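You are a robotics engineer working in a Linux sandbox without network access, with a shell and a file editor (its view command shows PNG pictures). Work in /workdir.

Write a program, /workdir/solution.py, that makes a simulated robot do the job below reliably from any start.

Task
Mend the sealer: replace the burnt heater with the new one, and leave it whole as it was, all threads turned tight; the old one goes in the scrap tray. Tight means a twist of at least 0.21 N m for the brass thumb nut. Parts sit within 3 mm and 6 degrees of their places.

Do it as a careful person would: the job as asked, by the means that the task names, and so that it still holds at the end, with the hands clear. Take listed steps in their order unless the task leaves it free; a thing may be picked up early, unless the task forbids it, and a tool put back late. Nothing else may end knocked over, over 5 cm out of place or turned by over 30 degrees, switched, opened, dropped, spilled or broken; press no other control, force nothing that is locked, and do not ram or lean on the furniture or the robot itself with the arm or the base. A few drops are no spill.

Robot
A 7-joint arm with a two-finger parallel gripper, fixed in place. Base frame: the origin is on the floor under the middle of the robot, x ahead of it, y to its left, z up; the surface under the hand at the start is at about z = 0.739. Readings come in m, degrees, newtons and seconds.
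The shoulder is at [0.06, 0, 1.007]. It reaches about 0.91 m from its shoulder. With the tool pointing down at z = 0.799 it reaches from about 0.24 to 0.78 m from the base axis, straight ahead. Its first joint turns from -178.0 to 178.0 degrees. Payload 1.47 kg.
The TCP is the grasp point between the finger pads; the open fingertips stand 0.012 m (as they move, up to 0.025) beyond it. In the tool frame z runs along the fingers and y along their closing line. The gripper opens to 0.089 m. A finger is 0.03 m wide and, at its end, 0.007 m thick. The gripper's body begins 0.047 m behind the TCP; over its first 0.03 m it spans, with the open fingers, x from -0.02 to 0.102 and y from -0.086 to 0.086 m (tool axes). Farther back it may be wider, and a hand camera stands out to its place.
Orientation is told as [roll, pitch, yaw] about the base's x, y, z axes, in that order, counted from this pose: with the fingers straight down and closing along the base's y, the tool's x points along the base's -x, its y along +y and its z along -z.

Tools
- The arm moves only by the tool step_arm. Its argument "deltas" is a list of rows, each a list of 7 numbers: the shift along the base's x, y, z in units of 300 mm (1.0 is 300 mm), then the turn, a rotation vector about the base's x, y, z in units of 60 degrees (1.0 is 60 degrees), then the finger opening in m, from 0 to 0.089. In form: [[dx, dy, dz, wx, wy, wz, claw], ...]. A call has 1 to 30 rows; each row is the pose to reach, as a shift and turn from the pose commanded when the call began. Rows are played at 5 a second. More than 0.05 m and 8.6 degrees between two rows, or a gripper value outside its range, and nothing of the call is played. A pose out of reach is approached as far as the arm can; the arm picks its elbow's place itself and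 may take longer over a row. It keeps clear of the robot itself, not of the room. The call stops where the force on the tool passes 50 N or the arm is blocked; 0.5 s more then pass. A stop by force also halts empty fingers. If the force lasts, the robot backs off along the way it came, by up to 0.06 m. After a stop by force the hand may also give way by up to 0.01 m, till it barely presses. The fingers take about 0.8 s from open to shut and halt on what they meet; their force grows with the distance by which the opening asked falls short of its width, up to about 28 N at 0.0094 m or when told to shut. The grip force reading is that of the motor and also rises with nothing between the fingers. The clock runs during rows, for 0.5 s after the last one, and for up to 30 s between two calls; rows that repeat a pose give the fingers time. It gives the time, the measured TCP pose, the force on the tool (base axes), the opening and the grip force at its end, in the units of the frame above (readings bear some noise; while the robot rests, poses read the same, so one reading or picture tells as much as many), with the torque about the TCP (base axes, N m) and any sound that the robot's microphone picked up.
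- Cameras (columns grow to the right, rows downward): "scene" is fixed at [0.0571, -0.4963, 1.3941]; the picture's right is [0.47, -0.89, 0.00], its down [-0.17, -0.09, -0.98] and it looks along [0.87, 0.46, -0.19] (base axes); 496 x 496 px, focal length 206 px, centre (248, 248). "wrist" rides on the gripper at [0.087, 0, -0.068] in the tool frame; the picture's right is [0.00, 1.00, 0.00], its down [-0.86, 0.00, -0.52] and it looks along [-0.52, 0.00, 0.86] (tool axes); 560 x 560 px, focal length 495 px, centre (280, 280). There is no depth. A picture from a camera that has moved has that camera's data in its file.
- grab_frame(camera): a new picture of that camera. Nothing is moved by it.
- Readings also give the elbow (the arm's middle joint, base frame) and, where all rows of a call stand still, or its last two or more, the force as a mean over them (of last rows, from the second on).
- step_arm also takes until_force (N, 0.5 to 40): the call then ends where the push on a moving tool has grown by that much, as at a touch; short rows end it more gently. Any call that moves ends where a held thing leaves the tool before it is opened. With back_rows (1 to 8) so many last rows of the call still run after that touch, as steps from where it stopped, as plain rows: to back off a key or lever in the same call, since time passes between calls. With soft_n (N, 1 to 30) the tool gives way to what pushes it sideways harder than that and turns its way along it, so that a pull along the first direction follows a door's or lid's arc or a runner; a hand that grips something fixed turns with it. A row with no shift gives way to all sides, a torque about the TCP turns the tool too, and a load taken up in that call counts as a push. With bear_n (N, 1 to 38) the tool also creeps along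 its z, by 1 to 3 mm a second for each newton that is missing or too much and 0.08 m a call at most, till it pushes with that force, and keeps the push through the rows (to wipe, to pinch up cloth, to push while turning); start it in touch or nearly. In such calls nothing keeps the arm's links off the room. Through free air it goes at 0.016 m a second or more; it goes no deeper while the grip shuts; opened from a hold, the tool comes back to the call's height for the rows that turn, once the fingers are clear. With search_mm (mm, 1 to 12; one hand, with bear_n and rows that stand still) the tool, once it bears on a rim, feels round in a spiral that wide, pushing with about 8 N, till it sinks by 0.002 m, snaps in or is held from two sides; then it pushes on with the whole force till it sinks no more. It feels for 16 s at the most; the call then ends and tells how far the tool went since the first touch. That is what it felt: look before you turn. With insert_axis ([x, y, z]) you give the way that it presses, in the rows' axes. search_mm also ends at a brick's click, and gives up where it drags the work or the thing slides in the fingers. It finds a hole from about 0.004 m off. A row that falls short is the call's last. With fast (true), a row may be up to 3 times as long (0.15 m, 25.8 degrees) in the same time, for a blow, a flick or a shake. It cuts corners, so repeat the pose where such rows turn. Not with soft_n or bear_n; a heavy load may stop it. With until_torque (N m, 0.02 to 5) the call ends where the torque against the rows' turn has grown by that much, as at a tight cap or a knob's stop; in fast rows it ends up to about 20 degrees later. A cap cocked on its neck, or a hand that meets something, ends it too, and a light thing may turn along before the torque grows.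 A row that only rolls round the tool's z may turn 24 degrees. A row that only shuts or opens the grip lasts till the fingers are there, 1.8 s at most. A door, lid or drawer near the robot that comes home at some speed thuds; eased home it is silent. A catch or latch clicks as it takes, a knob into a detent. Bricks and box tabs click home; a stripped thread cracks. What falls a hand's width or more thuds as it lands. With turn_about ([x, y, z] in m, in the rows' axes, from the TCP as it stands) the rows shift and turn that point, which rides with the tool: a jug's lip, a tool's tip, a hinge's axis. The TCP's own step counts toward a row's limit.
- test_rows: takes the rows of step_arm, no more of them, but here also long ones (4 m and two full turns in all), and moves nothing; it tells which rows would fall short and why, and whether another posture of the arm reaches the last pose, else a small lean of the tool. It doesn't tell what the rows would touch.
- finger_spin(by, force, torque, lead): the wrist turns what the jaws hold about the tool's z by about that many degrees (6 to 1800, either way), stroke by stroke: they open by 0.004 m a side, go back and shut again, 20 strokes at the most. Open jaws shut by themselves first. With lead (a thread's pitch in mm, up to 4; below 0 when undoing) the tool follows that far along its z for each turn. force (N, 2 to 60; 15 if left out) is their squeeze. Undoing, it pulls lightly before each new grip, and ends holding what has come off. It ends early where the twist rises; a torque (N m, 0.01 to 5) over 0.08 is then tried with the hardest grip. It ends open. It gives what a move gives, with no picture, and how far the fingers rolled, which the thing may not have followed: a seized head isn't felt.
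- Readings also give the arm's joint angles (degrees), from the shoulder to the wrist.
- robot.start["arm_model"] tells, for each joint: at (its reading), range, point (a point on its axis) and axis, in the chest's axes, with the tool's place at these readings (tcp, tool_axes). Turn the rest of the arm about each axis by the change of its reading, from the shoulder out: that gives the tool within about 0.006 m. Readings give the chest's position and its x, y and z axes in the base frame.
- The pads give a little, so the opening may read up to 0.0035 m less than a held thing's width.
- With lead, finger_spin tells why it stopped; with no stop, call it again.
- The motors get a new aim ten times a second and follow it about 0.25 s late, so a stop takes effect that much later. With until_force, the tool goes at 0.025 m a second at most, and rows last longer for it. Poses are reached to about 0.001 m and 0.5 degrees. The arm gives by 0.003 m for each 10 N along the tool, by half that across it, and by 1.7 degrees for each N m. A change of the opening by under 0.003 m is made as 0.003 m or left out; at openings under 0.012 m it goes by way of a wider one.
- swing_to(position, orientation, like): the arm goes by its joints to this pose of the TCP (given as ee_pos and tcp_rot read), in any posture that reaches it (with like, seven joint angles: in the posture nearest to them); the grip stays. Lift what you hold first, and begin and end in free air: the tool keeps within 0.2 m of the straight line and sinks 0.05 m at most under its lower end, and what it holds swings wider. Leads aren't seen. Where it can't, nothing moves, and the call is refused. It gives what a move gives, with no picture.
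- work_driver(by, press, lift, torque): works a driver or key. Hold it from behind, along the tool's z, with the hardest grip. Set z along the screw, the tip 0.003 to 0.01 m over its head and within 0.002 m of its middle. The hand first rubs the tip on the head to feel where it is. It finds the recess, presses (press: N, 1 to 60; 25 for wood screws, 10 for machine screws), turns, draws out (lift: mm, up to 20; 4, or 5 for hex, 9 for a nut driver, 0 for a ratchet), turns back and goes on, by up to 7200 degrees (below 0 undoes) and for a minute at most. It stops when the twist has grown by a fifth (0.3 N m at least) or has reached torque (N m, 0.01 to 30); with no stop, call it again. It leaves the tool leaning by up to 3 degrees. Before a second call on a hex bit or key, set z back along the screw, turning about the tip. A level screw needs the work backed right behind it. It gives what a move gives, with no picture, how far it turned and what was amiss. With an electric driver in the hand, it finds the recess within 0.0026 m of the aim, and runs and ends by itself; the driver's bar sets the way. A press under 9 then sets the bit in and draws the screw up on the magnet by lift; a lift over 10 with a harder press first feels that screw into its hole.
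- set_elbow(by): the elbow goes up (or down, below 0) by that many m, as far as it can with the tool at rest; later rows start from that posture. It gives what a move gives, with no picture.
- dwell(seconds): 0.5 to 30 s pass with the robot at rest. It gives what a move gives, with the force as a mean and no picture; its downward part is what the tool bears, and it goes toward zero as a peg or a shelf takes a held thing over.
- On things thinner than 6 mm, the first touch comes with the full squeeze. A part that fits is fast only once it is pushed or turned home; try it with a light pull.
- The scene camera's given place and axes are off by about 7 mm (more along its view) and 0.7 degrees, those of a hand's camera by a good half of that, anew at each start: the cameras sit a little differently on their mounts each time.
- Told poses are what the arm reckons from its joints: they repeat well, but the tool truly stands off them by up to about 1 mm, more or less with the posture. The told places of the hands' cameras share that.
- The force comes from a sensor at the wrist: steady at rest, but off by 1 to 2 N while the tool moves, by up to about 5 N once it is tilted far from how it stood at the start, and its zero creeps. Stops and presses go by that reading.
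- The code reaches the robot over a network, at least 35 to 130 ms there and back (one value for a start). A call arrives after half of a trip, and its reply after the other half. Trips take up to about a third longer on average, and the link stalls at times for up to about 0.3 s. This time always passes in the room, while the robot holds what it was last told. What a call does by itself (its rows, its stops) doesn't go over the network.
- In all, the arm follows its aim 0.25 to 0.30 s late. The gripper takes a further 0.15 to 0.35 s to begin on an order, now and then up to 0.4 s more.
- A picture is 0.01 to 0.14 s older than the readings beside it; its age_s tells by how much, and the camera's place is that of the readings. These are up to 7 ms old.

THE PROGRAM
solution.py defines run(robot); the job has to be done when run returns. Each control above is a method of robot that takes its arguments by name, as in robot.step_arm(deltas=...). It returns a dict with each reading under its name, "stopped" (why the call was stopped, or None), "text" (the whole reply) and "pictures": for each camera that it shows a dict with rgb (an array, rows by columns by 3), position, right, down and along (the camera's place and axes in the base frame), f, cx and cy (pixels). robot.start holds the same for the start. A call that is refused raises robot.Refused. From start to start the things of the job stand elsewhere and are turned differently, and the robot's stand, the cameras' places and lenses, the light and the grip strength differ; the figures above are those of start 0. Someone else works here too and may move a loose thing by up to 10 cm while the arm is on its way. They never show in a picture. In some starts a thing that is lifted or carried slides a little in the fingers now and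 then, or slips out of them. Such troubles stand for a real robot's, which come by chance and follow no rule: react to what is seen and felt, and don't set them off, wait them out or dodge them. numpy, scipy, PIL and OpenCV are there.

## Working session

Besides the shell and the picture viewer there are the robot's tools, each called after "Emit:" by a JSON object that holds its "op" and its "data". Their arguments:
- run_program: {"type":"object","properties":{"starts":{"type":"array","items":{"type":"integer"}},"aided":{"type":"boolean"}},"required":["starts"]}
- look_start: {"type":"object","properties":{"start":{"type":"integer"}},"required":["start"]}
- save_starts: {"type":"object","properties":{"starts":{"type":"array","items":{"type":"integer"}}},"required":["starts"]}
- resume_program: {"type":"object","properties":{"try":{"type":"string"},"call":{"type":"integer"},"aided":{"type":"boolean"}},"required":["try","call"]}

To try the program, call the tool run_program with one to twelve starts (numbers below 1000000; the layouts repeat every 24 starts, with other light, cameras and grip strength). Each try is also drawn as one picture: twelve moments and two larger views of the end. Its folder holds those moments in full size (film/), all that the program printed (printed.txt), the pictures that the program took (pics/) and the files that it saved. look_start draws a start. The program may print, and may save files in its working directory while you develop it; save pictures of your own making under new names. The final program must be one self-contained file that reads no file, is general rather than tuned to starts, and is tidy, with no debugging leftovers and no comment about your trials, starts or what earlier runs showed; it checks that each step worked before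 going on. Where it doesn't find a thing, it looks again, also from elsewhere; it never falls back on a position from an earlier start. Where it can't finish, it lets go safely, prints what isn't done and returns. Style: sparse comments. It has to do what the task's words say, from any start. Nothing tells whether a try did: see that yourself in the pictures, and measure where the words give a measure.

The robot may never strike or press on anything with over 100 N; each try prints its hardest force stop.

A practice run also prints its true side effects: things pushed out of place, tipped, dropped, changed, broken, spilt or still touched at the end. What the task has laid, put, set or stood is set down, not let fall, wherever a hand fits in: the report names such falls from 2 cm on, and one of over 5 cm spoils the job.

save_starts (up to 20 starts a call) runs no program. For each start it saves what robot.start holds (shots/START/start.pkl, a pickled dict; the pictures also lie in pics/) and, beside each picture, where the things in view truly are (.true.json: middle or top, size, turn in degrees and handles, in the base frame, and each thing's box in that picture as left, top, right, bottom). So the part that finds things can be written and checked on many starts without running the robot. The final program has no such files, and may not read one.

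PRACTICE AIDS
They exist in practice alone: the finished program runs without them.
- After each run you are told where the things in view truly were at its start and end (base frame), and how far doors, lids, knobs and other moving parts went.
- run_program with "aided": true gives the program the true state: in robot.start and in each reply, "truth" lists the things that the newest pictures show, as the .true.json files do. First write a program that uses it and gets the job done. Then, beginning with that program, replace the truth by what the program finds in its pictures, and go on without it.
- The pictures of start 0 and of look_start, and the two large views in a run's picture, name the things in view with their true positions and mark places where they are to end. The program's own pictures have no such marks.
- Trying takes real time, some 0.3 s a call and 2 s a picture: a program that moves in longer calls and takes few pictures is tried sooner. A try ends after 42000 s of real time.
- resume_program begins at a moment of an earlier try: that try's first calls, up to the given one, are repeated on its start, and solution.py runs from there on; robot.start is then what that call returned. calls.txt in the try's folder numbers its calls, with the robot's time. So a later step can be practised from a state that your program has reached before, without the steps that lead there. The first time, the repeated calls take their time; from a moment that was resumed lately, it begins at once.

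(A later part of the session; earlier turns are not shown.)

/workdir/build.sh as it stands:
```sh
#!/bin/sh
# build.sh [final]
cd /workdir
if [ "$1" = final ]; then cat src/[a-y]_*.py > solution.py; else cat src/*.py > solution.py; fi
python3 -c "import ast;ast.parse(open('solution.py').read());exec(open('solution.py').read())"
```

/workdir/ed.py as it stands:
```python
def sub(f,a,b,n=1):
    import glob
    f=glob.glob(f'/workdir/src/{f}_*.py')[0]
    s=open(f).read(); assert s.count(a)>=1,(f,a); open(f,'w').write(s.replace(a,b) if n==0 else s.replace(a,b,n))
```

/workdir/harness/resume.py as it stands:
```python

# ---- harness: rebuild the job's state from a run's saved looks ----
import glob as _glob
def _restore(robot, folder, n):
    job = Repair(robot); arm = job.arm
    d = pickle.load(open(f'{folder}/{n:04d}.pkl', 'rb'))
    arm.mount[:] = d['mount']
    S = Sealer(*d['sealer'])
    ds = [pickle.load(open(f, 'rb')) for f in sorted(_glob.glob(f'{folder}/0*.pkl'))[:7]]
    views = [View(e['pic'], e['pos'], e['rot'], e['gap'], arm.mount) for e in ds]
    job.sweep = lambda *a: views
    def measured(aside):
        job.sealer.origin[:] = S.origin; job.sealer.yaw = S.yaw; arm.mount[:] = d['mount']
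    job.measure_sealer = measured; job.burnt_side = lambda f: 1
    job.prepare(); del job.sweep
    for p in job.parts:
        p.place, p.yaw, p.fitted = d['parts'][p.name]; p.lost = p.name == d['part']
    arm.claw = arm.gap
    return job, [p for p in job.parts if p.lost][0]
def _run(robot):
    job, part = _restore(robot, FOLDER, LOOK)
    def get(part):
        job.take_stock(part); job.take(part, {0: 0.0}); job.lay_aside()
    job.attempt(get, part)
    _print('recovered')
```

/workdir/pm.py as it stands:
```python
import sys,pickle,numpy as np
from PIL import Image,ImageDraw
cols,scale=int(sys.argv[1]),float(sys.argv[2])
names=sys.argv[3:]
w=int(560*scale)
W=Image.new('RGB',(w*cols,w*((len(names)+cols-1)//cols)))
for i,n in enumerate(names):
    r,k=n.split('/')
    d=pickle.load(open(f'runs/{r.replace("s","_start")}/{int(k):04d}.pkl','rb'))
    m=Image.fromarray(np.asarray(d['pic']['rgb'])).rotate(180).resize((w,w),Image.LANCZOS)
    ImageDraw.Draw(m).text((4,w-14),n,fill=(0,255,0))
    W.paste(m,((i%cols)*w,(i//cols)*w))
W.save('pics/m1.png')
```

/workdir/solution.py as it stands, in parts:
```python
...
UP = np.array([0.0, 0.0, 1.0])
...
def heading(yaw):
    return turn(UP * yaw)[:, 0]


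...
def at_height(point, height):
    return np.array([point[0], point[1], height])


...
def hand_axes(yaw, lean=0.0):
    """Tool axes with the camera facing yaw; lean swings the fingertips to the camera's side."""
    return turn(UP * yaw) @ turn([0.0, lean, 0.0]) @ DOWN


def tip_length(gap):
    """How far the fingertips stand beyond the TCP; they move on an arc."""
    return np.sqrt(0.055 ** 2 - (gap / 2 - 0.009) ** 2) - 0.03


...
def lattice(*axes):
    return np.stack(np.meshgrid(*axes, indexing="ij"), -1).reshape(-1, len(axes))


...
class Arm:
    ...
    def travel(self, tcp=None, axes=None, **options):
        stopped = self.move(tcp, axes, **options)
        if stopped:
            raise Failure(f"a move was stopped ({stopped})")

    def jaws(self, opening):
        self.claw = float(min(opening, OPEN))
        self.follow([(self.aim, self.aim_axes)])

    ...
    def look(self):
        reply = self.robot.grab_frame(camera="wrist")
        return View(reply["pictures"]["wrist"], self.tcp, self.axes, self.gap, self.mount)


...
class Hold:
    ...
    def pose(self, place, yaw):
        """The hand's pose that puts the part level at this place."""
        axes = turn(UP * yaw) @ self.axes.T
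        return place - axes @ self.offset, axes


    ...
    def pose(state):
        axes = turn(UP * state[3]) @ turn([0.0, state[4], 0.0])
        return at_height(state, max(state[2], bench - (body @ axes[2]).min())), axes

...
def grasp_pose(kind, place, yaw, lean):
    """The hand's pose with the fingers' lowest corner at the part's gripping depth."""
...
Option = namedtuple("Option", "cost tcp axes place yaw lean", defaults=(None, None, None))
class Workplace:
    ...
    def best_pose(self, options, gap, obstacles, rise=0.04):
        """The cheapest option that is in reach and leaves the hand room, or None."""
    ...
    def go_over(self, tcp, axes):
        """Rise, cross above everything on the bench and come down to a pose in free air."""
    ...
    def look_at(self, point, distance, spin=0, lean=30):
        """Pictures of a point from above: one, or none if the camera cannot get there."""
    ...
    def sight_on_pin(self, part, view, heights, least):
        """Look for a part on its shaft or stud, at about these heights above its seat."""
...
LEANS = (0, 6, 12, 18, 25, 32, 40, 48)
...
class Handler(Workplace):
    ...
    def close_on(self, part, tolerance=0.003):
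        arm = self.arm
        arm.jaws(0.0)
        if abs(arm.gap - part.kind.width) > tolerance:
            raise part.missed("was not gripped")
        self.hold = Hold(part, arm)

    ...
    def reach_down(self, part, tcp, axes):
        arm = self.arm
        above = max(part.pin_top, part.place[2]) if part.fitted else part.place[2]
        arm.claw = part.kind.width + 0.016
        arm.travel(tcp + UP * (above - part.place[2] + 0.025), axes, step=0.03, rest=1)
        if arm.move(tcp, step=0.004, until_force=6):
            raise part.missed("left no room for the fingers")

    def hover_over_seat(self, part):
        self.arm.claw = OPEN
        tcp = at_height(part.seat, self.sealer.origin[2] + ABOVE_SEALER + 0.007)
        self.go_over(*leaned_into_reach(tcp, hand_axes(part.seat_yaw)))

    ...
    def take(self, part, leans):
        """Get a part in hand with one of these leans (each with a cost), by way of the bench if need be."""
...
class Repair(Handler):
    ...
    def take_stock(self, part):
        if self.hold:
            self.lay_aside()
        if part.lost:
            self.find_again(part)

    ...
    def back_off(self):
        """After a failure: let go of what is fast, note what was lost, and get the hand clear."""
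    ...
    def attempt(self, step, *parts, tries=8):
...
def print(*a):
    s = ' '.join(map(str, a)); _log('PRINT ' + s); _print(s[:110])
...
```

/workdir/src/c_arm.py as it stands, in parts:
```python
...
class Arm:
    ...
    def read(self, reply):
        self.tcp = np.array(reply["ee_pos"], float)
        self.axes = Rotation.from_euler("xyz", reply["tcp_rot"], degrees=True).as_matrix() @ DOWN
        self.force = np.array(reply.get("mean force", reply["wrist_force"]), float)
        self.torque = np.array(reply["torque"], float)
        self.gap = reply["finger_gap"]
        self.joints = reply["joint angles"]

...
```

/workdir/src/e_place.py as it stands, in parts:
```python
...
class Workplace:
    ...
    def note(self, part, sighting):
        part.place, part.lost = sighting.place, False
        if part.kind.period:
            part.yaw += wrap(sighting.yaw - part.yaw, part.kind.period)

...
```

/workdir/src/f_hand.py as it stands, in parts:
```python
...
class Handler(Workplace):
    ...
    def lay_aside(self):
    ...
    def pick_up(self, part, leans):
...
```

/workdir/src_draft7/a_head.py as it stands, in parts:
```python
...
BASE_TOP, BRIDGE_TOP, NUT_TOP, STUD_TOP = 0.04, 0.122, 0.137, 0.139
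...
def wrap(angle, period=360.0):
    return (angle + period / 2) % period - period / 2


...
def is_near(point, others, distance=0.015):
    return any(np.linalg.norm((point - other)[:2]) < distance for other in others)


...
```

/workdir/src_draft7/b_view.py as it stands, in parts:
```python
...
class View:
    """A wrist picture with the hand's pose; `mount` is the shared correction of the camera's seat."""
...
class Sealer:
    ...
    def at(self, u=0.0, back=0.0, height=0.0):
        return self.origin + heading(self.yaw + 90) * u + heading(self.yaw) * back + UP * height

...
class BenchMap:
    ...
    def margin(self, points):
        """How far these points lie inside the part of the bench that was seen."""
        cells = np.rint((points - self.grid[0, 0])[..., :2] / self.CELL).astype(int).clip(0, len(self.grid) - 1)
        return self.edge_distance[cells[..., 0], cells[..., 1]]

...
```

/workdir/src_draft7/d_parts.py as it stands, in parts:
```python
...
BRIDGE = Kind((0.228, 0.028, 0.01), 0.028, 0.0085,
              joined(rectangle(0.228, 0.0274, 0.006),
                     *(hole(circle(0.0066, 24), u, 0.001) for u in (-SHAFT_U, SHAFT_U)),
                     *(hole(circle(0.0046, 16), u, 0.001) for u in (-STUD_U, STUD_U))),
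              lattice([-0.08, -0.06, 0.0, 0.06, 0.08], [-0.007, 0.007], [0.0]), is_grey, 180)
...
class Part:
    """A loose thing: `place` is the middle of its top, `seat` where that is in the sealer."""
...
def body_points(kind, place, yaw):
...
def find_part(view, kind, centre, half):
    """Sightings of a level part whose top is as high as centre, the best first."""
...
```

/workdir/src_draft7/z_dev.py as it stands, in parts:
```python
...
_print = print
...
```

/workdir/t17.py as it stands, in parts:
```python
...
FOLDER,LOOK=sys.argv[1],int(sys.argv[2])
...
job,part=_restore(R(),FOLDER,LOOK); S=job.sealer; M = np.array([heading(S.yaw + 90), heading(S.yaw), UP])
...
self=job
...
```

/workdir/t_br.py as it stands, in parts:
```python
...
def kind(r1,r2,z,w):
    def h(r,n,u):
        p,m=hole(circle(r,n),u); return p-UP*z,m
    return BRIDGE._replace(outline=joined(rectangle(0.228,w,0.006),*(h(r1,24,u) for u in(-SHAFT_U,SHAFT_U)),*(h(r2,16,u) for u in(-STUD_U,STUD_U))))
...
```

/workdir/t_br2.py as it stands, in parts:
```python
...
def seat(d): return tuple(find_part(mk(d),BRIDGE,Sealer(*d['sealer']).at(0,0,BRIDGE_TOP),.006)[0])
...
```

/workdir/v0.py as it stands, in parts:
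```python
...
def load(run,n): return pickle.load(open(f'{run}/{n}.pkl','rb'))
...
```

```bash
cd /workdir && python3 - <<'EOF'
from ed import sub
sub('f','''        if part.kind is BRIDGE:
            edge = Part(''','''        if part.kind is BRIDGE:
            if not seen and self.sight_perched(part, views):
                self.pick_up(part, {0: 0.0})
                self.lay_aside()
                return True
            edge = Part(''')
sub('f',"np.linalg.norm((part.place - part.seat)[:2]) < 0.06:","is_near(part.place, [part.seat], 0.1):")
sub('e','''    def recognise(self, part, views):''','''    def sight_perched(self, part, views):
        """Look for a part that has come to lie on the tips of the shafts or studs."""
        sightings = [found for view in views for tips in np.linspace(BRIDGE_TOP, STUD_TOP, 4)
                     for found in find_part(view, part.kind, self.sealer.at(height=tips + part.kind.size[2]), 0.04)
                     if found.score > part.kind.plain]
        if sightings:
            self.note(part, max(sightings, key=lambda found: found.score))
        return bool(sightings)

    def recognise(self, part, views):''')
EOF
./build.sh; cat > t21.py <<'EOF'
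exec(open('t17.py').read().split("poses = ")[0])
for n in map(int,sys.argv[3:]):
    d=pickle.load(open(f'{FOLDER}/{n:04d}.pkl','rb')); v=View(d['pic'],d['pos'],d['rot'],d['gap'],d['mount'])
    _print(n,d['where'])
    for h in (0.112,0.122,0.128,0.133,0.139,0.145):
        r=find_part(v,BRIDGE,S.at(height=h+.01),.04)
        _print('  ',h,[(round(float(f.score),2),np.round(M@(f.place-S.origin)*1000).tolist(),round(float(wrap(f.yaw-S.yaw-90,180)),1)) for f in r[:2]])
EOF
python3 t21.py /workdir/runs/055_start203 198 198 200 202 209; grep -n "LOOK.*look_at" runs/055_start205/log.txt | head -4
```

```text
198 remove.take_stock.find_again.locate.search.look_at
   0.112 [(0.33, [-5.0, 8.0, 122.0], 0.0), (0.33, [-28.0, 8.0, 122.0], 0.0)]
   0.122 [(0.35, [2.0, 7.0, 132.0], -2.6), (0.33, [-35.0, 7.0, 132.0], 0.0)]
   0.128 [(0.39, [1.0, 8.0, 138.0], 0.1), (0.34, [-42.0, 8.0, 138.0], 0.0)]
   0.133 [(0.4, [0.0, 6.0, 143.0], -1.7), (0.33, [-49.0, 7.0, 143.0], 0.1)]
   0.139 [(0.36, [-0.0, 6.0, 149.0], -2.7), (0.32, [-45.0, 6.0, 149.0], 0.0)]
   0.145 [(0.32, [3.0, 5.0, 155.0], 0.0), (0.3, [-41.0, 5.0, 155.0], 0.0)]
200 remove.take_stock.find_again.locate.search.look_at
   0.112 [(0.46, [3.0, 5.0, 122.0], 0.1), (0.32, [4.0, 33.0, 122.0], 0.1)]
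   0.122 [(0.5, [1.0, 3.0, 132.0], 0.1), (0.36, [-51.0, 3.0, 132.0], 0.0)]
   0.128 [(0.53, [0.0, 2.0, 138.0], 0.1), (0.3, [-1.0, 30.0, 138.0], 0.1)]
   0.133 [(0.54, [-0.0, 1.0, 143.0], 0.1), (0.32, [12.0, -36.0, 143.0], 0.1)]
   0.139 [(0.53, [0.0, -0.0, 149.0], 0.1), (0.34, [-55.0, -0.0, 149.0], 0.1)]
   0.145 [(0.46, [-0.0, -1.0, 155.0], 0.0), (0.35, [25.0, -28.0, 155.0], 0.2)]
202 remove.take_stock.find_again.locate.search.look_at
   0.112 [(0.46, [4.0, 6.0, 122.0], 0.0), (0.33, [16.0, 34.0, 122.0], 0.0)]
   0.122 [(0.52, [-1.0, 4.0, 132.0], 0.0), (0.33, [14.0, 32.0, 132.0], 0.1)]
   0.128 [(0.56, [-1.0, 3.0, 138.0], 0.0), (0.33, [14.0, -36.0, 138.0], -0.0)]
   0.133 [(0.56, [-0.0, 2.0, 143.0], 0.0), (0.32, [13.0, 29.0, 143.0], 0.0)]
   0.139 [(0.52, [-1.0, 0.0, 149.0], 0.0), (0.33, [5.0, -36.0, 149.0], 0.0)]
   0.145 [(0.46, [-1.0, -1.0, 155.0], -0.0), (0.32, [10.0, 26.0, 155.0], 0.1)]
209 remove.take_stock.find_again.locate.search.sweep
   0.112 [(0.56, [-0.0, 4.0, 122.0], 0.0), (0.41, [-33.0, -23.0, 122.0], 0.1)]
   0.122 [(0.62, [-0.0, 2.0, 132.0], 0.1), (0.41, [-33.0, -22.0, 132.0], 0.0)]
   0.128 [(0.67, [0.0, 2.0, 138.0], 0.1), (0.4, [-33.0, -22.0, 138.0], 0.1)]
   0.133 [(0.69, [0.0, 2.0, 143.0], -0.0), (0.4, [-34.0, -22.0, 143.0], 0.2)]
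   0.139 [(0.66, [1.0, 2.0, 149.0], -0.1), (0.4, [-33.0, -21.0, 149.0], 0.1)]
   0.145 [(0.61, [1.0, 3.0, 155.0], -0.0), (0.41, [-32.0, -21.0, 155.0], 0.0)]
353:220 LOOK remove.take_stock.find_again.locate.search.look_at wheel
357:222 LOOK remove.take_stock.find_again.locate.locate.search.look_at wheel
360:224 LOOK scrap.locate.search.look_at scrap tray
381:241 LOOK scrap.look_at burnt heater
```

```bash
cd /workdir && python3 - <<'EOF'
from ed import sub
sub('f','''        if part.kind is BRIDGE:
            if not seen and self.sight_perched(part, views):
                self.pick_up(part, {0: 0.0})
                self.lay_aside()
                return True
            edge = Part(''','''        if part.kind is BRIDGE and not seen and self.sight_perched(part, views):
            seen = True
        elif part.kind is BRIDGE:
            edge = Part(''')
sub('f','''            self.close_on(part, 0.009)
            self.arm.travel(self.arm.aim + UP * 0.03, step=0.015)''','''            self.close_on(part, 0.009)
            self.arm.travel(self.arm.aim + UP * 0.03, step=0.005)''')
EOF
cat > harness/drop4.py <<'EOF'

# ---- harness: let the bridge fall just off its studs ----
def _run(robot):
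    job, part = _restore(robot, FOLDER, LOOK); arm, S = job.arm, job.sealer
    M = np.array([heading(S.yaw + 90), heading(S.yaw), UP])
    job.attempt(job.remove, part, tries=3); print('recovered')
    for du, db, dyaw in CASES:
        job.attempt(lambda: (job.take_stock(part), job.take(part, {0: 0.0})))
        job.go_over(*job.hold.pose(S.at(du / 1000, db / 1000, .165), part.seat_yaw + dyaw))
        arm.jaws(arm.gap + .012); robot.dwell(seconds=2); arm.jaws(0.0)
        ts = [t for cam in ('scene', 'wrist') for t in robot.grab_frame(camera=cam).get('truth') or [] if t['name'] == 'bearing bridge']
        print('DROP', du, db, dyaw, {(*np.round(M @ (t['centre'] - S.origin) * 1000).astype(int).tolist(), t['tilt'], round(wrap(t['yaw'] - S.yaw - 90, 180))) for t in ts})
        job.back_off()
        job.attempt(job.remove, part, tries=3)
    print('all recovered')
EOF
./build.sh && cat harness/resume.py harness/drop4.py >> solution.py && echo "FOLDER='/workdir/runs/055_start203'; LOOK=198; CASES=[(3,0,0),(7,0,0),(-12,1,0),(0,2,1.2),(0,0,3),(0,-3,0),(0,0,9),(25,0,0),(0,5,3)]" >> solution.py
```

```text
(no output)
```

Emit:
{"op": "resume_program", "data": {"try": "055_start203", "call": 196, "aided": true}}

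```text
start 203: the program ran to its end; ended at 584 s after 85 calls; force stops 0; side effects: none; picture: runs/056_start203/film.png
truly, at the start (base frame, m): insulating washer middle [0.551, 0.387, 0.778], turned -42.0 degrees; insulating washer middle [0.602, 0.341, 0.778], turned -42.0 degrees; heater middle [0.537, 0.222, 0.744], turned 35.0 degrees; heater middle [0.602, 0.341, 0.794], turned -42.0 degrees; knurled fin wheel middle [0.551, 0.387, 0.818], turned -42.0 degrees; knurled fin wheel middle [0.602, 0.341, 0.818], turned -42.0 degrees; bearing bridge middle [0.577, 0.364, 0.85], turned -42.0 degrees; brass thumb nut middle [0.502, 0.431, 0.862], turned -42.0 degrees; brass thumb nut middle [0.651, 0.297, 0.862], turned -42.0 degrees; burnt heater middle [0.551, 0.388, 0.794], turned -42.0 degrees; scrap tray top [0.36, 0.498, 0.737], turned -100.0 degrees; scrap tray middle [0.36, 0.498, 0.748], turned -100.0 degrees
truly, at the end (base frame, m): insulating washer middle [0.551, 0.387, 0.778], turned -42.0 degrees; insulating washer middle [0.602, 0.341, 0.778], turned -42.0 degrees; heater middle [0.537, 0.222, 0.744], turned 35.0 degrees; heater middle [0.602, 0.341, 0.794], turned -42.0 degrees; knurled fin wheel middle [0.551, 0.387, 0.818], turned -41.0 degrees; knurled fin wheel middle [0.602, 0.341, 0.818], turned -42.0 degrees; bronze wheel collar middle [0.549, 0.387, 0.843], turned -58.0 degrees; bronze wheel collar middle [0.602, 0.341, 0.838], turned -42.0 degrees; bearing bridge middle [0.618, 0.42, 0.738], turned -44.0 degrees; brass thumb nut middle [0.394, 0.312, 0.74], turned -2.0 degrees; burnt heater middle [0.551, 0.388, 0.794], turned -42.0 degrees; scrap tray top [0.36, 0.498, 0.737], turned -100.0 degrees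; leaflet middle [0.794, 0.582, 0.865], turned -62.0 degrees; scrap tray middle [0.36, 0.498, 0.748], turned -100.0 degrees
Trying again: the bridge was not gripped
recovered
Trying again: the bridge is out of the hand's reach
Trying again: the bridge is out of the hand's reach
Trying again: the bridge is out of the hand's reach
Trying again: the bridge is out of the hand's reach
Trying again: a move was stopped (the arm fell short)
Trying again: the bridge is out of the hand's reach
Trying again: the bridge is out of the hand's reach
^^^^^^^^^^^^^^^^^^^^^^^^^^^^^^^^^^^^^^^^^^^^^^^^^^
  File "solution.py", line 1579, in attempt
    raise Failu
```

```bash
cd /workdir && sed -E 's/ T[-0-9.,]+//; s/remove.take_stock.find_again/../' runs/056_start203/log.txt | cut -c1-170 | head -40; python3 pm.py 3 0.8 056s203/2 056s203/10 056s203/12 2>&1 | tail -1; ls runs/056_start203/*.pkl | head -5
```

```text
   FIND 0.90 [-135.5  116.7  -91.6] y0.0
   FIND 0.88 [-130.5 -103.   -87.6] y0.0
   FIND 0.16 [-303.1   10.6 -202.9] y0.0 | 0.15 [ 11.2 375.    7.5] y0.0
   FIND 0.15 [-101.9 -253.4  -68.5] y0.0
   FIND 0.90 [-79.3  30.8 -53.5] y79.6 | 0.18 [-118.8  304.3  -80.1] y50.2
   FIND 0.57 [-105.  -202.7  -70.5] y79.7 | 0.18 [333.5  28.8 224.9] y117.2
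   FIND 0.17 [-124.1 -307.8  -83.6] y145.7 | 0.17 [-126.5 -296.2  -85.2] y54.9
   FIND 0.16 [323.5 -52.3 218.4] y48.0
   FIND 0.16 [-329.1   17.7 -220.3] y141.0 | 0.16 [-317.6    6.  -212.6] y45.4
   FIND 0.15 [-317.9  -17.4 -213.6] y40.6 | 0.15 [-325.5   -6.6 -218.7] y133.8
1 t379 ...hover_over_seat.go_over p0.7,0.3,185.0 r-0.1,0.0,137.8 F-0.2,0.4,0.5 g88.8 q21,36,20,77,-12,69,84  
2 LOOK .. bridge
   FIND 0.40 [-5.1 -4.8  0. ] y137.8
   FIND 0.40 [-5.1 -4.7  0. ] y137.9
   FIND 0.46 [-4.7 -2.   0. ] y137.8
   FIND 0.51 [ 0.  -1.9  0. ] y137.9
3 t382 remove.lift_off.hover_over_seat.go_over p0.7,0.3,185.1 r-0.1,0.0,137.8 F-0.1,0.3,0.4 g88.8 q21,36,20,77,-12,69,84  
4 t384 remove.lift_off.reach_down.travel p0.2,0.2,184.7 r-0.1,0.0,137.8 F-0.1,0.1,0.1 g44.4 q21,36,20,77,-12,69,84  
5 t386 remove.lift_off.reach_down p-0.3,-0.2,159.5 r-0.1,0.0,137.8 F0.3,0.5,0.5 g44.0 q21,37,19,79,-12,66,84  
6 t387 remove.lift_off.close_on.jaws p-0.3,3.9,165.9 r-1.2,0.0,137.8 F-0.5,7.2,5.2 g11.6 q21,37,19,79,-12,65,84  
7 t388 back_off p-0.3,3.9,165.8 r-1.3,-0.1,137.8 F-0.1,7.3,4.9 g11.6 q21,37,19,79,-12,65,84  
8 t390 back_off.jaws p-0.0,5.3,165.9 r-1.6,0.0,137.8 F0.3,0.2,0.1 g21.2 q21,36,19,79,-12,64,84  
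9 t391 back_off p0.5,-0.3,177.6 r-0.4,0.1,137.8 F-0.1,0.3,-0.5 g21.2 q21,36,19,78,-12,68,84  
PRINT Trying again: the bridge was not gripped
10 t393 ...hover_over_seat.go_over p0.0,-0.2,185.1 r-0.2,-0.1,137.7 F0.1,0.3,-0.3 g88.4 q22,36,19,77,-12,69,84  
11 LOOK .. bridge
   FIND 0.28 [-0.3 -0.1  0. ] y137.9
   FIND 0.26 [ 7.8 -0.5 -0. ] y137.8
   FIND 0.20 [ 8.5 -0.3 -0. ] y132.9
   FIND 0.20 [ 2.   4.3 -0. ] y4.6
12 t398 ...locate.search.look_at.go_over p8.0,-34.0,218.8 r0.1,29.9,-144.8 F0.3,0.2,0.1 g88.4 q4,10,31,121,-13,21,10  
13 LOOK ...locate.search.look_at bridge
   FIND 0.95 [ 74.  -24.   42.5] y122.8 | 0.65 [71.5 44.6 41.2] y122.8
PRINT recovered
14 t401 back_off p7.9,-33.9,218.8 r0.1,29.9,-144.8 F0.3,0.2,0.1 g88.4 q4,10,31,121,-13,21,10  
15 t402 back_off p8.0,-34.0,218.8 r0.1,29.9,-144.8 F0.4,0.3,0.0 g88.4 q4,10,31,121,-13,21,10  
PRINT Trying again: the bridge is out of the hand's reach
16 t406 take_stock.find_again.hover_over_seat.go_over p0.5,-0.4,185.8 r-0.1,-0.2,137.7 F-0.0,0.4,0.2 g88.4 q21,36,20,77,-12,69,84  
17 LOOK take_stock.find_again bridge
   FIND 0.29 [-0.4 -0.1  0. ] y137.9
FileNotFoundError: [Errno 2] No such file or directory: 'runs/056_start203/0010.pkl'
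runs/056_start203/0002.pkl
runs/056_start203/0011.pkl
runs/056_start203/0013.pkl
runs/056_start203/0017.pkl
runs/056_start203/0019.pkl
```

```bash
cd /workdir && python3 pm.py 3 0.7 056s203/2 056s203/11 056s203/13; python3 -c "
import pickle
for n in (2,11,13):
    d=pickle.load(open(f'runs/056_start203/{n:04d}.pkl','rb'))
    print([{k:v for k,v in t.items() if k in('centre','tilt','yaw')} for t in d['truth'] if t['name']=='bearing bridge'], d['sealer'])
"; sed -E 's/ T[-0-9.,]+//; s/take_stock.find_again/../' runs/056_start203/log.txt | grep -v FIND | cut -c1-170 | sed -n 22,62p
```

```text
[] (array([0.57721623, 0.36370248, 0.73304036]), np.float64(47.82045085260919))
[] (array([0.57721623, 0.36370248, 0.73304036]), np.float64(47.82045085260919))
[] (array([0.57721623, 0.36370248, 0.73304036]), np.float64(47.82045085260919))
19 LOOK ...locate.search.look_at bridge
20 t418 ...locate.lay_out.drag.feel_down.go_over p4.2,99.9,81.5 r0.0,6.0,-135.1 F0.7,0.6,0.0 g0.0 q25,64,27,50,-26,65,2  
21 t422 ...locate.lay_out.drag.feel_down p3.5,100.6,39.1 r0.0,6.0,-135.1 F0.3,0.8,0.3 g0.0 q25,67,26,50,-26,61,2  stopped in row 17: the force on the tool changed by as m
22 t423 ...locate.lay_out.drag.feel_down.travel p3.6,100.1,41.4 r0.0,6.1,-135.2 F0.7,0.7,0.1 g0.0 q25,66,26,51,-26,61,2  
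23 t426 ...locate.lay_out.drag p-1.2,118.7,35.8 r0.0,6.0,-135.2 F0.5,-0.7,4.2 g0.0 q31,79,25,28,-25,70,-3  
24 t427 ...locate.lay_out.drag.travel p-0.9,118.7,73.9 r-0.1,6.1,-135.1 F0.6,0.2,0.0 g0.0 q34,80,16,17,-16,77,-6  
25 t430 ...locate.locate.search.look_at.go_over p10.3,53.2,218.8 r0.1,29.8,-143.0 F0.3,0.4,0.1 g88.8 q19,25,20,100,-17,27,11  
26 LOOK ...locate.locate.search.look_at bridge
27 t433 back_off p10.2,53.2,218.8 r0.1,29.8,-143.0 F0.6,0.3,0.0 g88.8 q19,25,20,100,-17,27,11  
28 t434 back_off p10.2,53.2,218.8 r0.1,29.8,-143.0 F0.5,0.2,0.1 g88.8 q19,25,20,100,-17,27,11  
PRINT Trying again: the bridge is out of the hand's reach
29 t436 ...locate.search.look_at.go_over p6.1,70.2,219.1 r0.1,29.8,-143.0 F0.6,0.4,-0.1 g88.8 q20,28,20,95,-17,29,11  
30 LOOK ...locate.search.look_at bridge
31 t444 ...locate.lay_out.drag.feel_down.go_over p1.5,114.4,83.3 r0.2,11.9,-119.8 F0.3,0.4,-0.1 g0.0 q25,61,22,55,-18,56,-18  
32 t448 ...locate.lay_out.drag.feel_down p1.6,114.8,37.0 r0.3,12.1,-119.8 F1.0,0.4,3.6 g0.0 q25,65,22,55,-18,51,-17  
33 t454 ...locate.lay_out.drag p11.9,70.7,36.9 r0.4,12.8,-119.8 F-0.8,4.4,7.1 g0.0 q20,53,22,78,-19,40,-15  
34 t455 ...locate.lay_out.drag.travel p13.9,65.9,78.8 r0.0,12.0,-119.9 F0.3,0.5,0.1 g0.0 q20,49,24,78,-17,45,-15  
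35 t458 ...locate.locate.search.look_at.go_over p8.6,67.0,211.4 r0.1,30.2,-143.2 F0.5,0.5,0.2 g88.8 q21,28,18,97,-17,27,11  
36 LOOK ...locate.locate.search.look_at bridge
37 t461 back_off p8.6,67.0,211.4 r0.1,30.2,-143.2 F0.5,0.4,0.1 g88.8 q21,28,18,97,-17,27,11  
38 t462 back_off p8.6,67.0,211.4 r0.1,30.2,-143.2 F0.4,0.6,0.1 g88.8 q21,28,18,97,-17,27,11  
PRINT Trying again: the bridge is out of the hand's reach
39 t465 ...hover_over_seat.go_over p1.7,-4.1,176.7 r0.1,0.0,138.0 F0.6,0.5,0.0 g88.8 q33,34,3,79,-2,67,78  
40 LOOK .. bridge
41 t470 ...locate.search.look_at.go_over p18.3,26.0,210.7 r-0.1,30.0,-142.9 F0.1,0.4,0.0 g88.8 q21,20,17,108,-13,23,9  
42 LOOK ...locate.search.look_at bridge
43 t477 ...locate.lay_out.drag.feel_down.go_over p11.8,72.3,73.9 r0.1,6.0,-134.9 F0.3,0.5,0.2 g0.0 q27,53,16,67,-14,56,-1  
44 t481 ...locate.lay_out.drag.feel_down p10.9,72.2,35.9 r0.1,6.0,-134.9 F0.5,0.8,0.2 g0.0 q28,57,15,68,-15,52,-1  stopped in row 16: the force on the tool changed by as 
45 t482 ...locate.lay_out.drag.feel_down.travel p11.0,72.2,37.8 r0.1,6.0,-134.9 F0.6,0.2,-0.3 g0.0 q28,56,15,68,-15,52,-1  
46 t488 ...locate.lay_out.drag p11.4,122.5,35.6 r0.1,6.1,-135.0 F0.4,-0.3,4.7 g0.0 q35,79,14,25,-14,71,-4  
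47 t489 ...locate.lay_out.drag.travel p11.1,120.6,81.6 r0.1,6.1,-135.0 F0.7,0.3,0.2 g0.0 q35,77,13,22,-12,76,-5  
48 t492 ...locate.locate.search.look_at.go_over p16.5,30.0,215.1 r0.0,30.1,-142.9 F0.5,0.4,0.0 g88.8 q23,20,15,107,-11,24,8  
49 LOOK ...locate.locate.search.look_at bridge
50 t495 back_off p16.5,30.1,215.0 r0.0,30.1,-142.9 F0.5,0.1,0.2 g88.8 q23,20,15,107,-11,24,8  
51 t496 back_off p16.5,30.1,215.0 r0.0,30.1,-142.9 F0.4,0.2,0.1 g88.8 q23,20,15,107,-11,24,8  
PRINT Trying again: the bridge is out of the hand's reach
52 t498 ...locate.search.look_at.go_over p15.7,78.1,215.0 r0.0,30.2,-142.4 F0.6,0.7,0.0 g88.8 q26,29,14,94,-13,28,8  
53 LOOK ...locate.search.look_at bridge
54 t505 ...locate.lay_out.drag.feel_down.go_over p7.1,121.4,78.8 r-0.2,12.1,-150.2 F0.7,0.6,0.0 g0.0 q33,61,10,54,-12,54,13  
55 t509 ...locate.lay_out.drag.feel_down p6.9,122.1,36.9 r-0.2,12.1,-150.2 F0.7,1.0,0.5 g0.0 q33,64,9,54,-12,51,14  stopped in row 17: the force on the tool changed by as
56 t510 ...locate.lay_out.drag.feel_down.travel p6.8,122.0,39.3 r-0.2,12.1,-150.2 F0.5,0.6,-0.1 g0.0 q33,64,9,54,-12,51,14  
```

View /workdir/pics/m1.png

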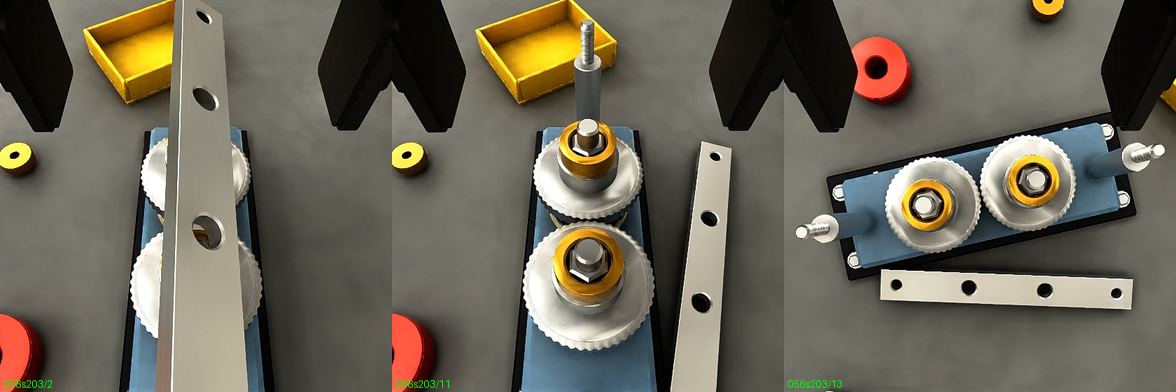

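```bash
cd /workdir && python3 - <<'EOF'
from ed import sub
sub('f','''        if part.kind is BRIDGE and not seen and self.sight_perched(part, views):
            seen = True
        elif part.kind is BRIDGE:
            edge = Part(''','''        if part.kind is BRIDGE:
            edge = Part(''')
sub('f','''            self.close_on(part, 0.009)
            self.arm.travel(self.arm.aim + UP * 0.03, step=0.005)''','''            self.close_on(part, 0.009)
            self.arm.travel(self.arm.aim + UP * 0.03, step=0.015)''')
sub('f','''            part.fitted = self.sight_on_pin(part, self.arm.look(), heights, 0.4)
''','''            part.fitted = (self.sight_on_pin(part, self.arm.look(), heights, 0.4)
                           or part.kind is BRIDGE and self.sight_perched(part))
''')
sub('f','''        self.hover_over_seat(part)
        self.reach_down(part, *grasp_pose(part.kind, part.place, part.seat_yaw, 0))
        self.close_on(part)
''','''        """Take a part off its pin; a bridge that hangs high is gripped deeper, and kept whichever way it rolls."""
        self.hover_over_seat(part)
        hanging = part.kind is BRIDGE and not part.seated
        if hanging:
            part.place = at_height(part.place, max(part.seat[2], part.place[2] - 0.008))
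        self.reach_down(part, *grasp_pose(part.kind, part.place, part.yaw if hanging else part.seat_yaw, 0))
        self.close_on(part, 0.02 if hanging else 0.003)
''')
sub('e','''    def sight_perched(self, part, views):
        """Look for a part that has come to lie on the tips of the shafts or studs."""
        sightings = [found for view in views for tips in np.linspace(BRIDGE_TOP, STUD_TOP, 4)
                     for found in find_part(view, part.kind, self.sealer.at(height=tips + part.kind.size[2]), 0.04)
                     if found.score > part.kind.plain]
''','''    def sight_perched(self, part):
        """Look for a part that lies on the tips of the shafts or studs, off its holes."""
        sightings = [found for view in self.look_at(part.seat, 0.35) for tips in np.linspace(BRIDGE_TOP, STUD_TOP, 4)
                     for found in find_part(view, part.kind, self.sealer.at(height=tips + part.kind.size[2]), 0.04)
                     if found.score > 0.42]
''')
sub('f','''        for yaw, lean in lattice(range(0, 360, 15), (-12, *LEANS)):
            axes = hand_axes(yaw, lean)
            options.append(Option(abs(lean) / 15, bar.place - axes @ [-0.015 * np.sign(lean), 0, tip_length(0)], axes))
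''','''        for yaw, lean in lattice(range(0, 360, 15), (-12, *LEANS)):
            axes = hand_axes(yaw, lean)
            tcp = bar.place - axes @ [-0.015 * np.sign(lean), 0, tip_length(0)]
            if self.best_pose([Option(0.0, tcp + shift, axes)], 0.0, obstacles):
                options.append(Option(abs(lean) / 15, tcp, axes))
''')
EOF
./build.sh; sed -i "s#open(f'{FOLDER}/{n:04d}.pkl'#open(f'runs/056_start203/{n:04d}.pkl'#" t21.py; python3 t21.py /workdir/runs/055_start203 198 13 42 | cut -c1-80
./build.sh && cat harness/resume.py harness/drop4.py >> solution.py && echo "FOLDER='/workdir/runs/055_start203'; LOOK=198; CASES=[(3,0,0),(7,0,0),(-12,1,0),(0,-2,1.2),(0,0,3),(0,-3,0),(0,0,9),(25,0,0),(0,-5,3)]" >> solution.py
```

```text
13 remove.take_stock.find_again.locate.search.look_at
   0.112 [(0.34, [-24.0, 30.0, 122.0], -12.3), (0.32, [35.0, 12.0, 122.0], 16.5)
   0.122 [(0.34, [-25.0, 27.0, 132.0], -15.2), (0.32, [7.0, 47.0, 132.0], 0.1)]
   0.128 [(0.33, [-28.0, 25.0, 138.0], -15.2), (0.31, [8.0, 46.0, 138.0], 0.0)]
   0.133 [(0.33, [-15.0, 40.0, 143.0], 0.0), (0.32, [-21.0, 26.0, 143.0], -15.1)
   0.139 [(0.34, [-14.0, 39.0, 149.0], 0.1), (0.31, [-20.0, 26.0, 149.0], -15.1)
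   0.145 [(0.35, [-17.0, 38.0, 155.0], -0.1), (0.28, [-34.0, 12.0, 155.0], 0.1)]
42 take_stock.find_again.locate.search.look_at
   0.112 [(0.34, [-14.0, 42.0, 122.0], -0.2), (0.27, [-2.0, 1.0, 122.0], 2.9)]
   0.122 [(0.29, [-11.0, 43.0, 132.0], 0.1), (0.27, [0.0, 5.0, 132.0], 3.6)]
   0.128 [(0.28, [0.0, 6.0, 138.0], 2.9), (0.27, [-8.0, 31.0, 138.0], 13.5)]
   0.133 [(0.31, [-2.0, 19.0, 143.0], 16.6), (0.27, [-4.0, 44.0, 143.0], 0.1)]
   0.139 [(0.3, [-2.0, 20.0, 149.0], 16.9), (0.27, [-4.0, 44.0, 149.0], 0.1)]
   0.145 [(0.28, [-3.0, 23.0, 155.0], 15.3), (0.27, [-13.0, 34.0, 155.0], 12.4)]
```

Emit:
{"op": "resume_program", "data": {"try": "055_start203", "call": 196, "aided": true}}

```text
start 203: the program ran to its end; ended at 417 s after 21 calls; force stops 0; side effects: none; picture: runs/057_start203/film.png
truly, at the start (base frame, m): insulating washer middle [0.551, 0.387, 0.778], turned -42.0 degrees; insulating washer middle [0.602, 0.341, 0.778], turned -42.0 degrees; heater middle [0.537, 0.222, 0.744], turned 35.0 degrees; heater middle [0.602, 0.341, 0.794], turned -42.0 degrees; knurled fin wheel middle [0.551, 0.387, 0.818], turned -42.0 degrees; knurled fin wheel middle [0.602, 0.341, 0.818], turned -42.0 degrees; bearing bridge middle [0.577, 0.364, 0.85], turned -42.0 degrees; brass thumb nut middle [0.502, 0.431, 0.862], turned -42.0 degrees; brass thumb nut middle [0.651, 0.297, 0.862], turned -42.0 degrees; burnt heater middle [0.551, 0.388, 0.794], turned -42.0 degrees; scrap tray top [0.36, 0.498, 0.737], turned -100.0 degrees; scrap tray middle [0.36, 0.498, 0.748], turned -100.0 degrees
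truly, at the end (base frame, m): 
recovered
05, in go_over
    raise Failure(f"a move was stopped ({stopped})")
<run_path>.Failure: a move was stopped (st
```

```bash
cd /workdir; sed -E 's/ T[-0-9.,]+//; s/remove.take_stock.find_again/../' runs/057_start203/log.txt | cut -c1-190 | sed -n 11,60p
```

```text
1 t379 ...hover_over_seat.go_over p0.6,0.2,185.0 r-0.1,0.0,137.8 F-0.0,0.1,-0.1 g88.8 q21,36,20,77,-12,69,84  
2 LOOK .. bridge
   FIND 0.40 [-4.4 -4.9  0. ] y137.9
   FIND 0.40 [-4.6 -4.7  0. ] y137.9
   FIND 0.46 [-4.8 -2.1  0. ] y137.8
   FIND 0.50 [ 0. -2.  0.] y137.9
3 t382 remove.lift_off.hover_over_seat.go_over p0.6,0.2,185.1 r-0.1,0.0,137.8 F-0.1,0.3,-0.1 g88.8 q21,36,20,77,-12,69,84  
4 t384 remove.lift_off.reach_down.travel p-0.2,0.3,180.5 r-0.1,0.0,137.8 F0.3,0.3,0.0 g44.0 q21,36,20,77,-12,69,84  
5 t386 remove.lift_off.reach_down p0.2,-0.1,151.1 r0.0,0.0,137.8 F0.2,0.5,0.1 g44.0 q21,37,19,80,-13,65,84  
6 t388 remove.lift_off.close_on.jaws p0.3,1.8,152.8 r-0.4,0.0,137.8 F0.2,4.0,0.4 g29.2 q21,37,19,80,-13,64,84  
7 t390 remove.lift_off.draw_off.pull p0.5,-0.5,172.4 r0.0,0.0,137.8 F0.4,0.2,-1.7 g29.2 q22,36,19,78,-12,67,84  
8 t394 remove.lay_aside.set_down.go_over p-199.2,-220.2,68.0 r-0.6,-0.1,137.9 F0.3,0.6,-1.5 g29.2 q-5,23,13,116,-7,40,54  
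9 LOOK remove.lay_aside.set_down.has_slid bridge true-held bridge [-0.4 -0.  -7.8] yaw -42.0 tilt 28
   FIND 0.34 [-4.6 -1.1  0. ] y137.9
10 t396 remove.lay_aside.set_down p-199.1,-220.5,42.6 r-0.6,-0.1,137.9 F0.3,0.2,-1.1 g29.2 q-4,26,12,117,-8,37,55  
11 t401 remove.lay_aside.set_down p-199.8,-219.9,25.5 r-0.6,0.0,137.9 F-0.0,0.3,-0.1 g29.2 q-4,29,11,117,-9,35,55  stopped in row 22: the force on the tool changed by as much as
12 t404 remove.lay_aside.set_down.let_go.jaws p-199.9,-219.9,25.5 r-0.6,0.0,137.9 F0.2,0.4,0.1 g45.6 q-4,29,11,117,-9,35,55  
13 t406 remove.lay_aside.set_down.travel p-199.6,-220.5,77.7 r-0.6,0.1,137.9 F0.6,0.3,-0.4 g45.6 q-4,22,12,116,-6,42,54  
PRINT recovered
14 t408 take.pick_up.go_over p-199.4,-220.4,86.6 r-0.1,0.2,137.9 F0.1,0.4,-0.1 g88.8 q-4,21,12,116,-6,43,54  
15 LOOK take.pick_up.sight bridge
   FIND 0.82 [-0.2 -0.1 -0. ] y138.0 | 0.31 [55.4 -0.1  0.2] y138.0
16 t410 take.pick_up.reach_down.travel p-199.1,-220.2,51.3 r0.0,-0.2,138.0 F-0.2,0.5,-0.3 g43.6 q-4,26,11,116,-8,39,55  
17 t412 take.pick_up.reach_down p-199.3,-220.4,25.7 r0.0,-0.2,138.0 F0.3,0.4,0.2 g43.6 q-3,29,10,116,-8,36,55  
18 t413 take.pick_up.close_on.jaws p-199.2,-220.4,25.8 r0.0,-0.2,138.0 F-0.0,0.4,0.2 g28.0 q-3,29,10,116,-8,36,55  
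19 LOOK take.pick_up.sight bridge
   FIND 0.55 [ 0.2  0.7 -0. ] y138.0
20 t415 take.pick_up.travel p-199.2,-220.7,56.6 r0.0,-0.2,138.0 F0.4,0.6,-1.9 g28.0 q-3,25,11,116,-7,40,54  
21 t416 _run.go_over p-199.0,-220.8,174.3 r0.0,-0.2,138.0 F0.3,0.4,0.0 g0.0 q-4,13,12,111,-3,56,52  stopped in row 4: the held thing left the tool; the commanded 
Traceback (most recent call last):
  File "solution.py", line 1702, in run
    _run(_Spy(robot))
    ~~~~^^^^^^^^^^^^^
  File "solution.py", line 1740, in _run
    job.go_over(*job.hold.pose(S.at(du / 1000, db / 1000, .165), part.seat_yaw + dyaw))
    ~~~~~~~~~~~^^^^^^^^^^^^^^^^^^^^^^^^^^^^^^^^^^^^^^^^^^^^^^^^^^^^^^^^^^^^^^^^^^^^^^^^
  File "solution.py", line 805, in go_over
    raise Failure(f"a move was stopped ({stopped})")
<run_path>.Failure: a move was stopped (stopped in row 4: the held thing left the tool; the commanded pose is now the measured one)

PRINT 05, in go_over
    raise Failure(f"a move was stopped ({stopped})")
<run_path>.Failure: a move was stopped (stopped in row 4: the held thing left the tool; the commanded pose is now the measured one)
```

```bash
cd /workdir && python3 - <<'EOF'
s=open('harness/drop4.py').read()
s=s.replace('''job.take(part, {0: 0.0})))
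        job.go_over(*job.hold.pose(S.at(du / 1000, db / 1000, .165), part.seat_yaw + dyaw))''','''job.take(part, {0: 0.0}),
            job.go_over(*job.hold.pose(S.at(du / 1000, db / 1000, .165), part.seat_yaw + dyaw))))''')
open('harness/drop4.py','w').write(s)
EOF
./build.sh && cat harness/resume.py harness/drop4.py >> solution.py && echo "FOLDER='/workdir/runs/055_start203'; LOOK=198; CASES=[(3,0,0),(7,0,0),(-12,1,0),(0,-2,1.2),(0,0,3),(0,-3,0),(0,0,9),(25,0,0),(0,-5,3)]" >> solution.py
```

```text
(no output)
```

Emit:
{"op": "resume_program", "data": {"try": "055_start203", "call": 196, "aided": true}}

```text
start 203: the program ran to its end; ended at 834 s after 250 calls; force stops 0; side effects: none; picture: runs/058_start203/film.png
truly, at the start (base frame, m): insulating washer middle [0.551, 0.387, 0.778], turned -42.0 degrees; insulating washer middle [0.602, 0.341, 0.778], turned -42.0 degrees; heater middle [0.537, 0.222, 0.744], turned 35.0 degrees; heater middle [0.602, 0.341, 0.794], turned -42.0 degrees; knurled fin wheel middle [0.551, 0.387, 0.818], turned -42.0 degrees; knurled fin wheel middle [0.602, 0.341, 0.818], turned -42.0 degrees; bearing bridge middle [0.577, 0.364, 0.85], turned -42.0 degrees; brass thumb nut middle [0.502, 0.431, 0.862], turned -42.0 degrees; brass thumb nut middle [0.651, 0.297, 0.862], turned -42.0 degrees; burnt heater middle [0.551, 0.388, 0.794], turned -42.0 degrees; scrap tray top [0.36, 0.498, 0.737], turned -100.0 degrees; scrap tray middle [0.36, 0.498, 0.748], turned -100.0 degrees
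truly, at the end (base frame, m): 
recovered
DROP 3 0 0 {(4, 0, 144, 0, 0)}
Trying again: a move was stopped (stopped in row 4: the held thing left the tool; the commanded pose is now th
DROP 7 0 0 {(9, 0, 144, 0, 0)}
DROP -12 1 0 {(-11, -2, 144, 0, 1)}
DROP 0 -2 1.2 {(0, -5, 131, 12, 3)}
DROP 0 0 3 {(2, -1, 144, 0, 4)}
DROP 0 -3 0 {(-9, -75, 8, 6, -10)}
Trying again: the bridge is out of the hand's reach
Trying again: the hand cannot get at the bridge
Trying again: the bridge is out of the hand's reach
Trying again: the hand cannot get at the bridge
Trying again: the bridge is out of the hand's reach
Trying again: the hand cannot get at the bridge
Trying again: the bridge is out of the hand's reach
^^^^^^^^^^^^^^^^^^^^^^^^^^^^^^^^^^^^^^^^^^^^^^^^^^^^^^^^
  File "solution.py", line 1584, in attempt
    raise
```

```bash
cd /workdir && sed -E 's/ T[-0-9.,]+//; s/take_stock.find_again/../' runs/058_start203/log.txt | grep -A36 "DROP 0 -3 0" | cut -c1-170
```

```text
PRINT DROP 0 -3 0 {(-9, -75, 8, 6, -10)}
185 t692 _run.back_off p-1.0,-3.3,180.5 r0.1,-0.1,138.0 F0.7,0.5,-0.3 g0.0 q20,36,20,78,-13,68,84  
186 t693 _run.back_off p-1.0,-3.3,180.5 r0.1,-0.1,138.0 F0.6,0.7,-0.3 g0.0 q20,36,20,78,-13,68,84  
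187 t695 remove....hover_over_seat.go_over p0.0,-0.2,184.6 r0.1,-0.1,138.0 F0.6,0.5,-0.2 g88.4 q21,36,20,77,-13,70,84  
188 LOOK remove... bridge
   FIND 0.28 [-0.6  7.3  0. ] y126.8
   FIND 0.26 [ 7.1 -0.6 -0. ] y138.0
   FIND 0.22 [-0.4  4.1  0. ] y2.6
   FIND 0.20 [3.1 5.7 0. ] y126.9
189 t700 remove....sight_perched.look_at.go_over p7.6,-33.8,370.9 r0.0,30.1,-144.8 F0.3,0.5,0.1 g88.4 q10,1,25,105,-1,44,0  
190 LOOK remove....sight_perched.look_at bridge
   FIND 0.41 [-46.5   6.9 -27. ] y131.9 | 0.33 [ 15.1 -33.2   8.8] y137.9
   FIND 0.40 [-47.    6.5 -27.2] y127.9 | 0.33 [-20.4 -11.5 -11.8] y137.8
   FIND 0.39 [-46.2   5.4 -26.8] y127.9 | 0.32 [-7.4  4.6 -4.3] y118.1
   FIND 0.38 [-43.6   4.7 -25.3] y130.5 | 0.32 [-21.  -13.5 -12.2] y139.2
191 t704 remove....locate.search.look_at.go_over p7.2,-37.4,219.1 r0.0,30.1,-144.8 F0.4,0.7,0.0 g88.4 q12,9,24,122,-8,20,6  
192 LOOK remove....locate.search.look_at bridge
   FIND 0.82 [-61.   23.8 -35.3] y128.1 | 0.61 [-63.9 -44.8 -37.1] y128.1
193 t707 back_off p7.2,-37.4,219.0 r0.0,30.1,-144.8 F0.6,0.5,-0.1 g88.4 q12,9,24,122,-8,20,6  
194 t708 back_off p7.2,-37.4,219.0 r0.0,30.1,-144.8 F0.4,0.6,0.0 g88.4 q12,9,24,122,-8,20,6  
PRINT Trying again: the bridge is out of the hand's reach
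195 t712 ...hover_over_seat.go_over p0.1,-0.8,184.7 r-0.2,0.0,138.0 F0.7,0.7,-0.1 g88.4 q26,35,14,78,-8,68,82  
196 LOOK .. bridge
   FIND 0.28 [-0.5 -0.1  0. ] y137.9
   FIND 0.27 [ 7.5 -0.5  0. ] y137.6
   FIND 0.22 [ 7.6 -1.1  0. ] y133.3
   FIND 0.20 [ 3.4  3.1 -0. ] y3.8
197 t718 ...sight_perched.look_at.go_over p7.2,-33.5,371.1 r0.1,30.1,-145.0 F0.5,0.4,0.2 g88.4 q17,1,18,105,-1,44,0  
198 LOOK ...sight_perched.look_at bridge
   FIND 0.41 [-45.3   8.2 -26.3] y130.2 | 0.35 [-37.6  -3.2 -21.8] y137.8
   FIND 0.41 [-44.9   6.2 -26. ] y130.3 | 0.34 [-37.5  -5.  -21.8] y137.9
   FIND 0.40 [-44.    5.6 -25.5] y130.3 | 0.34 [-33.   15.4 -19.1] y138.0
   FIND 0.39 [-42.4   7.6 -24.5] y130.7 | 0.33 [-35.9  -2.9 -20.8] y137.7
199 t722 ...locate.search.look_at.go_over p-9.9,-74.1,222.0 r-0.1,20.1,-147.8 F0.3,0.5,0.1 g88.4 q16,6,17,119,-3,35,2  
200 LOOK ...locate.search.look_at bridge
   FIND 0.90 [-1.9 -0.3 -0.7] y128.0 | 0.64 [ -8.4 -69.   -2.9] y128.0
   FIND 0.80 [ 19.9 -29.9   7.3] y137.8 | 0.80 [27.1 -2.4  9.9] y137.9
```

```bash
cd /workdir && grep -A4 "LOOK.*sight_perched\|DROP" runs/058_start203/log.txt | grep "DROP\|FIND" | awk '/DROP/{printf "\n%s: ",$0;next}{printf "%s ",$2}' | cut -c1-120; echo; ./build.sh; cat > t22.py <<'EOF'
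exec(open('t17.py').read().split("poses = ")[0])
d=pickle.load(open('runs/058_start203/0200.pkl','rb')); v=View(d['pic'],d['pos'],d['rot'],d['gap'],d['mount'])
job.recognise(part,[v]); bar=part
_print([(p.name,np.round(M@(p.place-S.origin)*1000).tolist()) for p in job.parts], bar.yaw-S.yaw)
obstacles=job.obstacles(bar)
def room(shift):
    body = body_points(bar.kind, bar.place + shift, bar.yaw)
    reach = 0.3 - abs(np.hypot(*(bar.place + shift)[:2]) - 0.53)
    return (cKDTree(obstacles).query(body)[0].min(), self.bench.margin(body).min(), reach / 2)
for side in (-90,90):
  for dist in (0.02,0.03,0.05):
    shift=heading(bar.yaw+side)*dist; _print(np.round(M@shift,3),np.round(room(shift),4))
EOF
python3 t22.py /workdir/runs/055_start203 198
```

```text
PRINT DROP 3 0 0 {(4, 0, 144, 0, 0)}: 
PRINT DROP 7 0 0 {(9, 0, 144, 0, 0)}: 
PRINT DROP -12 1 0 {(-11, -2, 144, 0, 1)}: 
PRINT DROP 0 -2 1.2 {(0, -5, 131, 12, 3)}: 0.71 0.76 0.72 0.65 
PRINT DROP 0 0 3 {(2, -1, 144, 0, 4)}: 
PRINT DROP 0 -3 0 {(-9, -75, 8, 6, -10)}: 0.41 0.40 0.39 0.38 0.41 0.41 0.40 0.39 0.41 0.40 0.40 0.39 0.42 0.41 0.41 0.4

[('left thumb nut', [100.0, -160.0, 15.0]), ('right thumb nut', [-255.0, -79.0, 15.0]), ('bridge', [-9.0, -76.0, 10.0]), ('collar', [34.0, 0.0, 111.0]), ('wheel', [34.0, 0.0, 99.0]), ('burnt heater', [34.0, 0.0, 72.0]), ('new heater', [-65.0, -132.0, 22.0]), ('scrap tray', [251.0, -46.0, 30.0])] 80.1703867202805
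[-0.003  0.02   0.   ] [0.0015 0.2837 0.0993]
[-0.005  0.03   0.   ] [0.0015 0.295  0.0943]
[-0.009  0.049  0.   ] [0.0017 0.3146 0.0844]
[ 0.003 -0.02   0.   ] [0.0017 0.2449 0.1191]
[ 0.005 -0.03   0.   ] [0.0013 0.2376 0.124 ]
[ 0.009 -0.049  0.   ] [0.0007 0.2178 0.1339]
```

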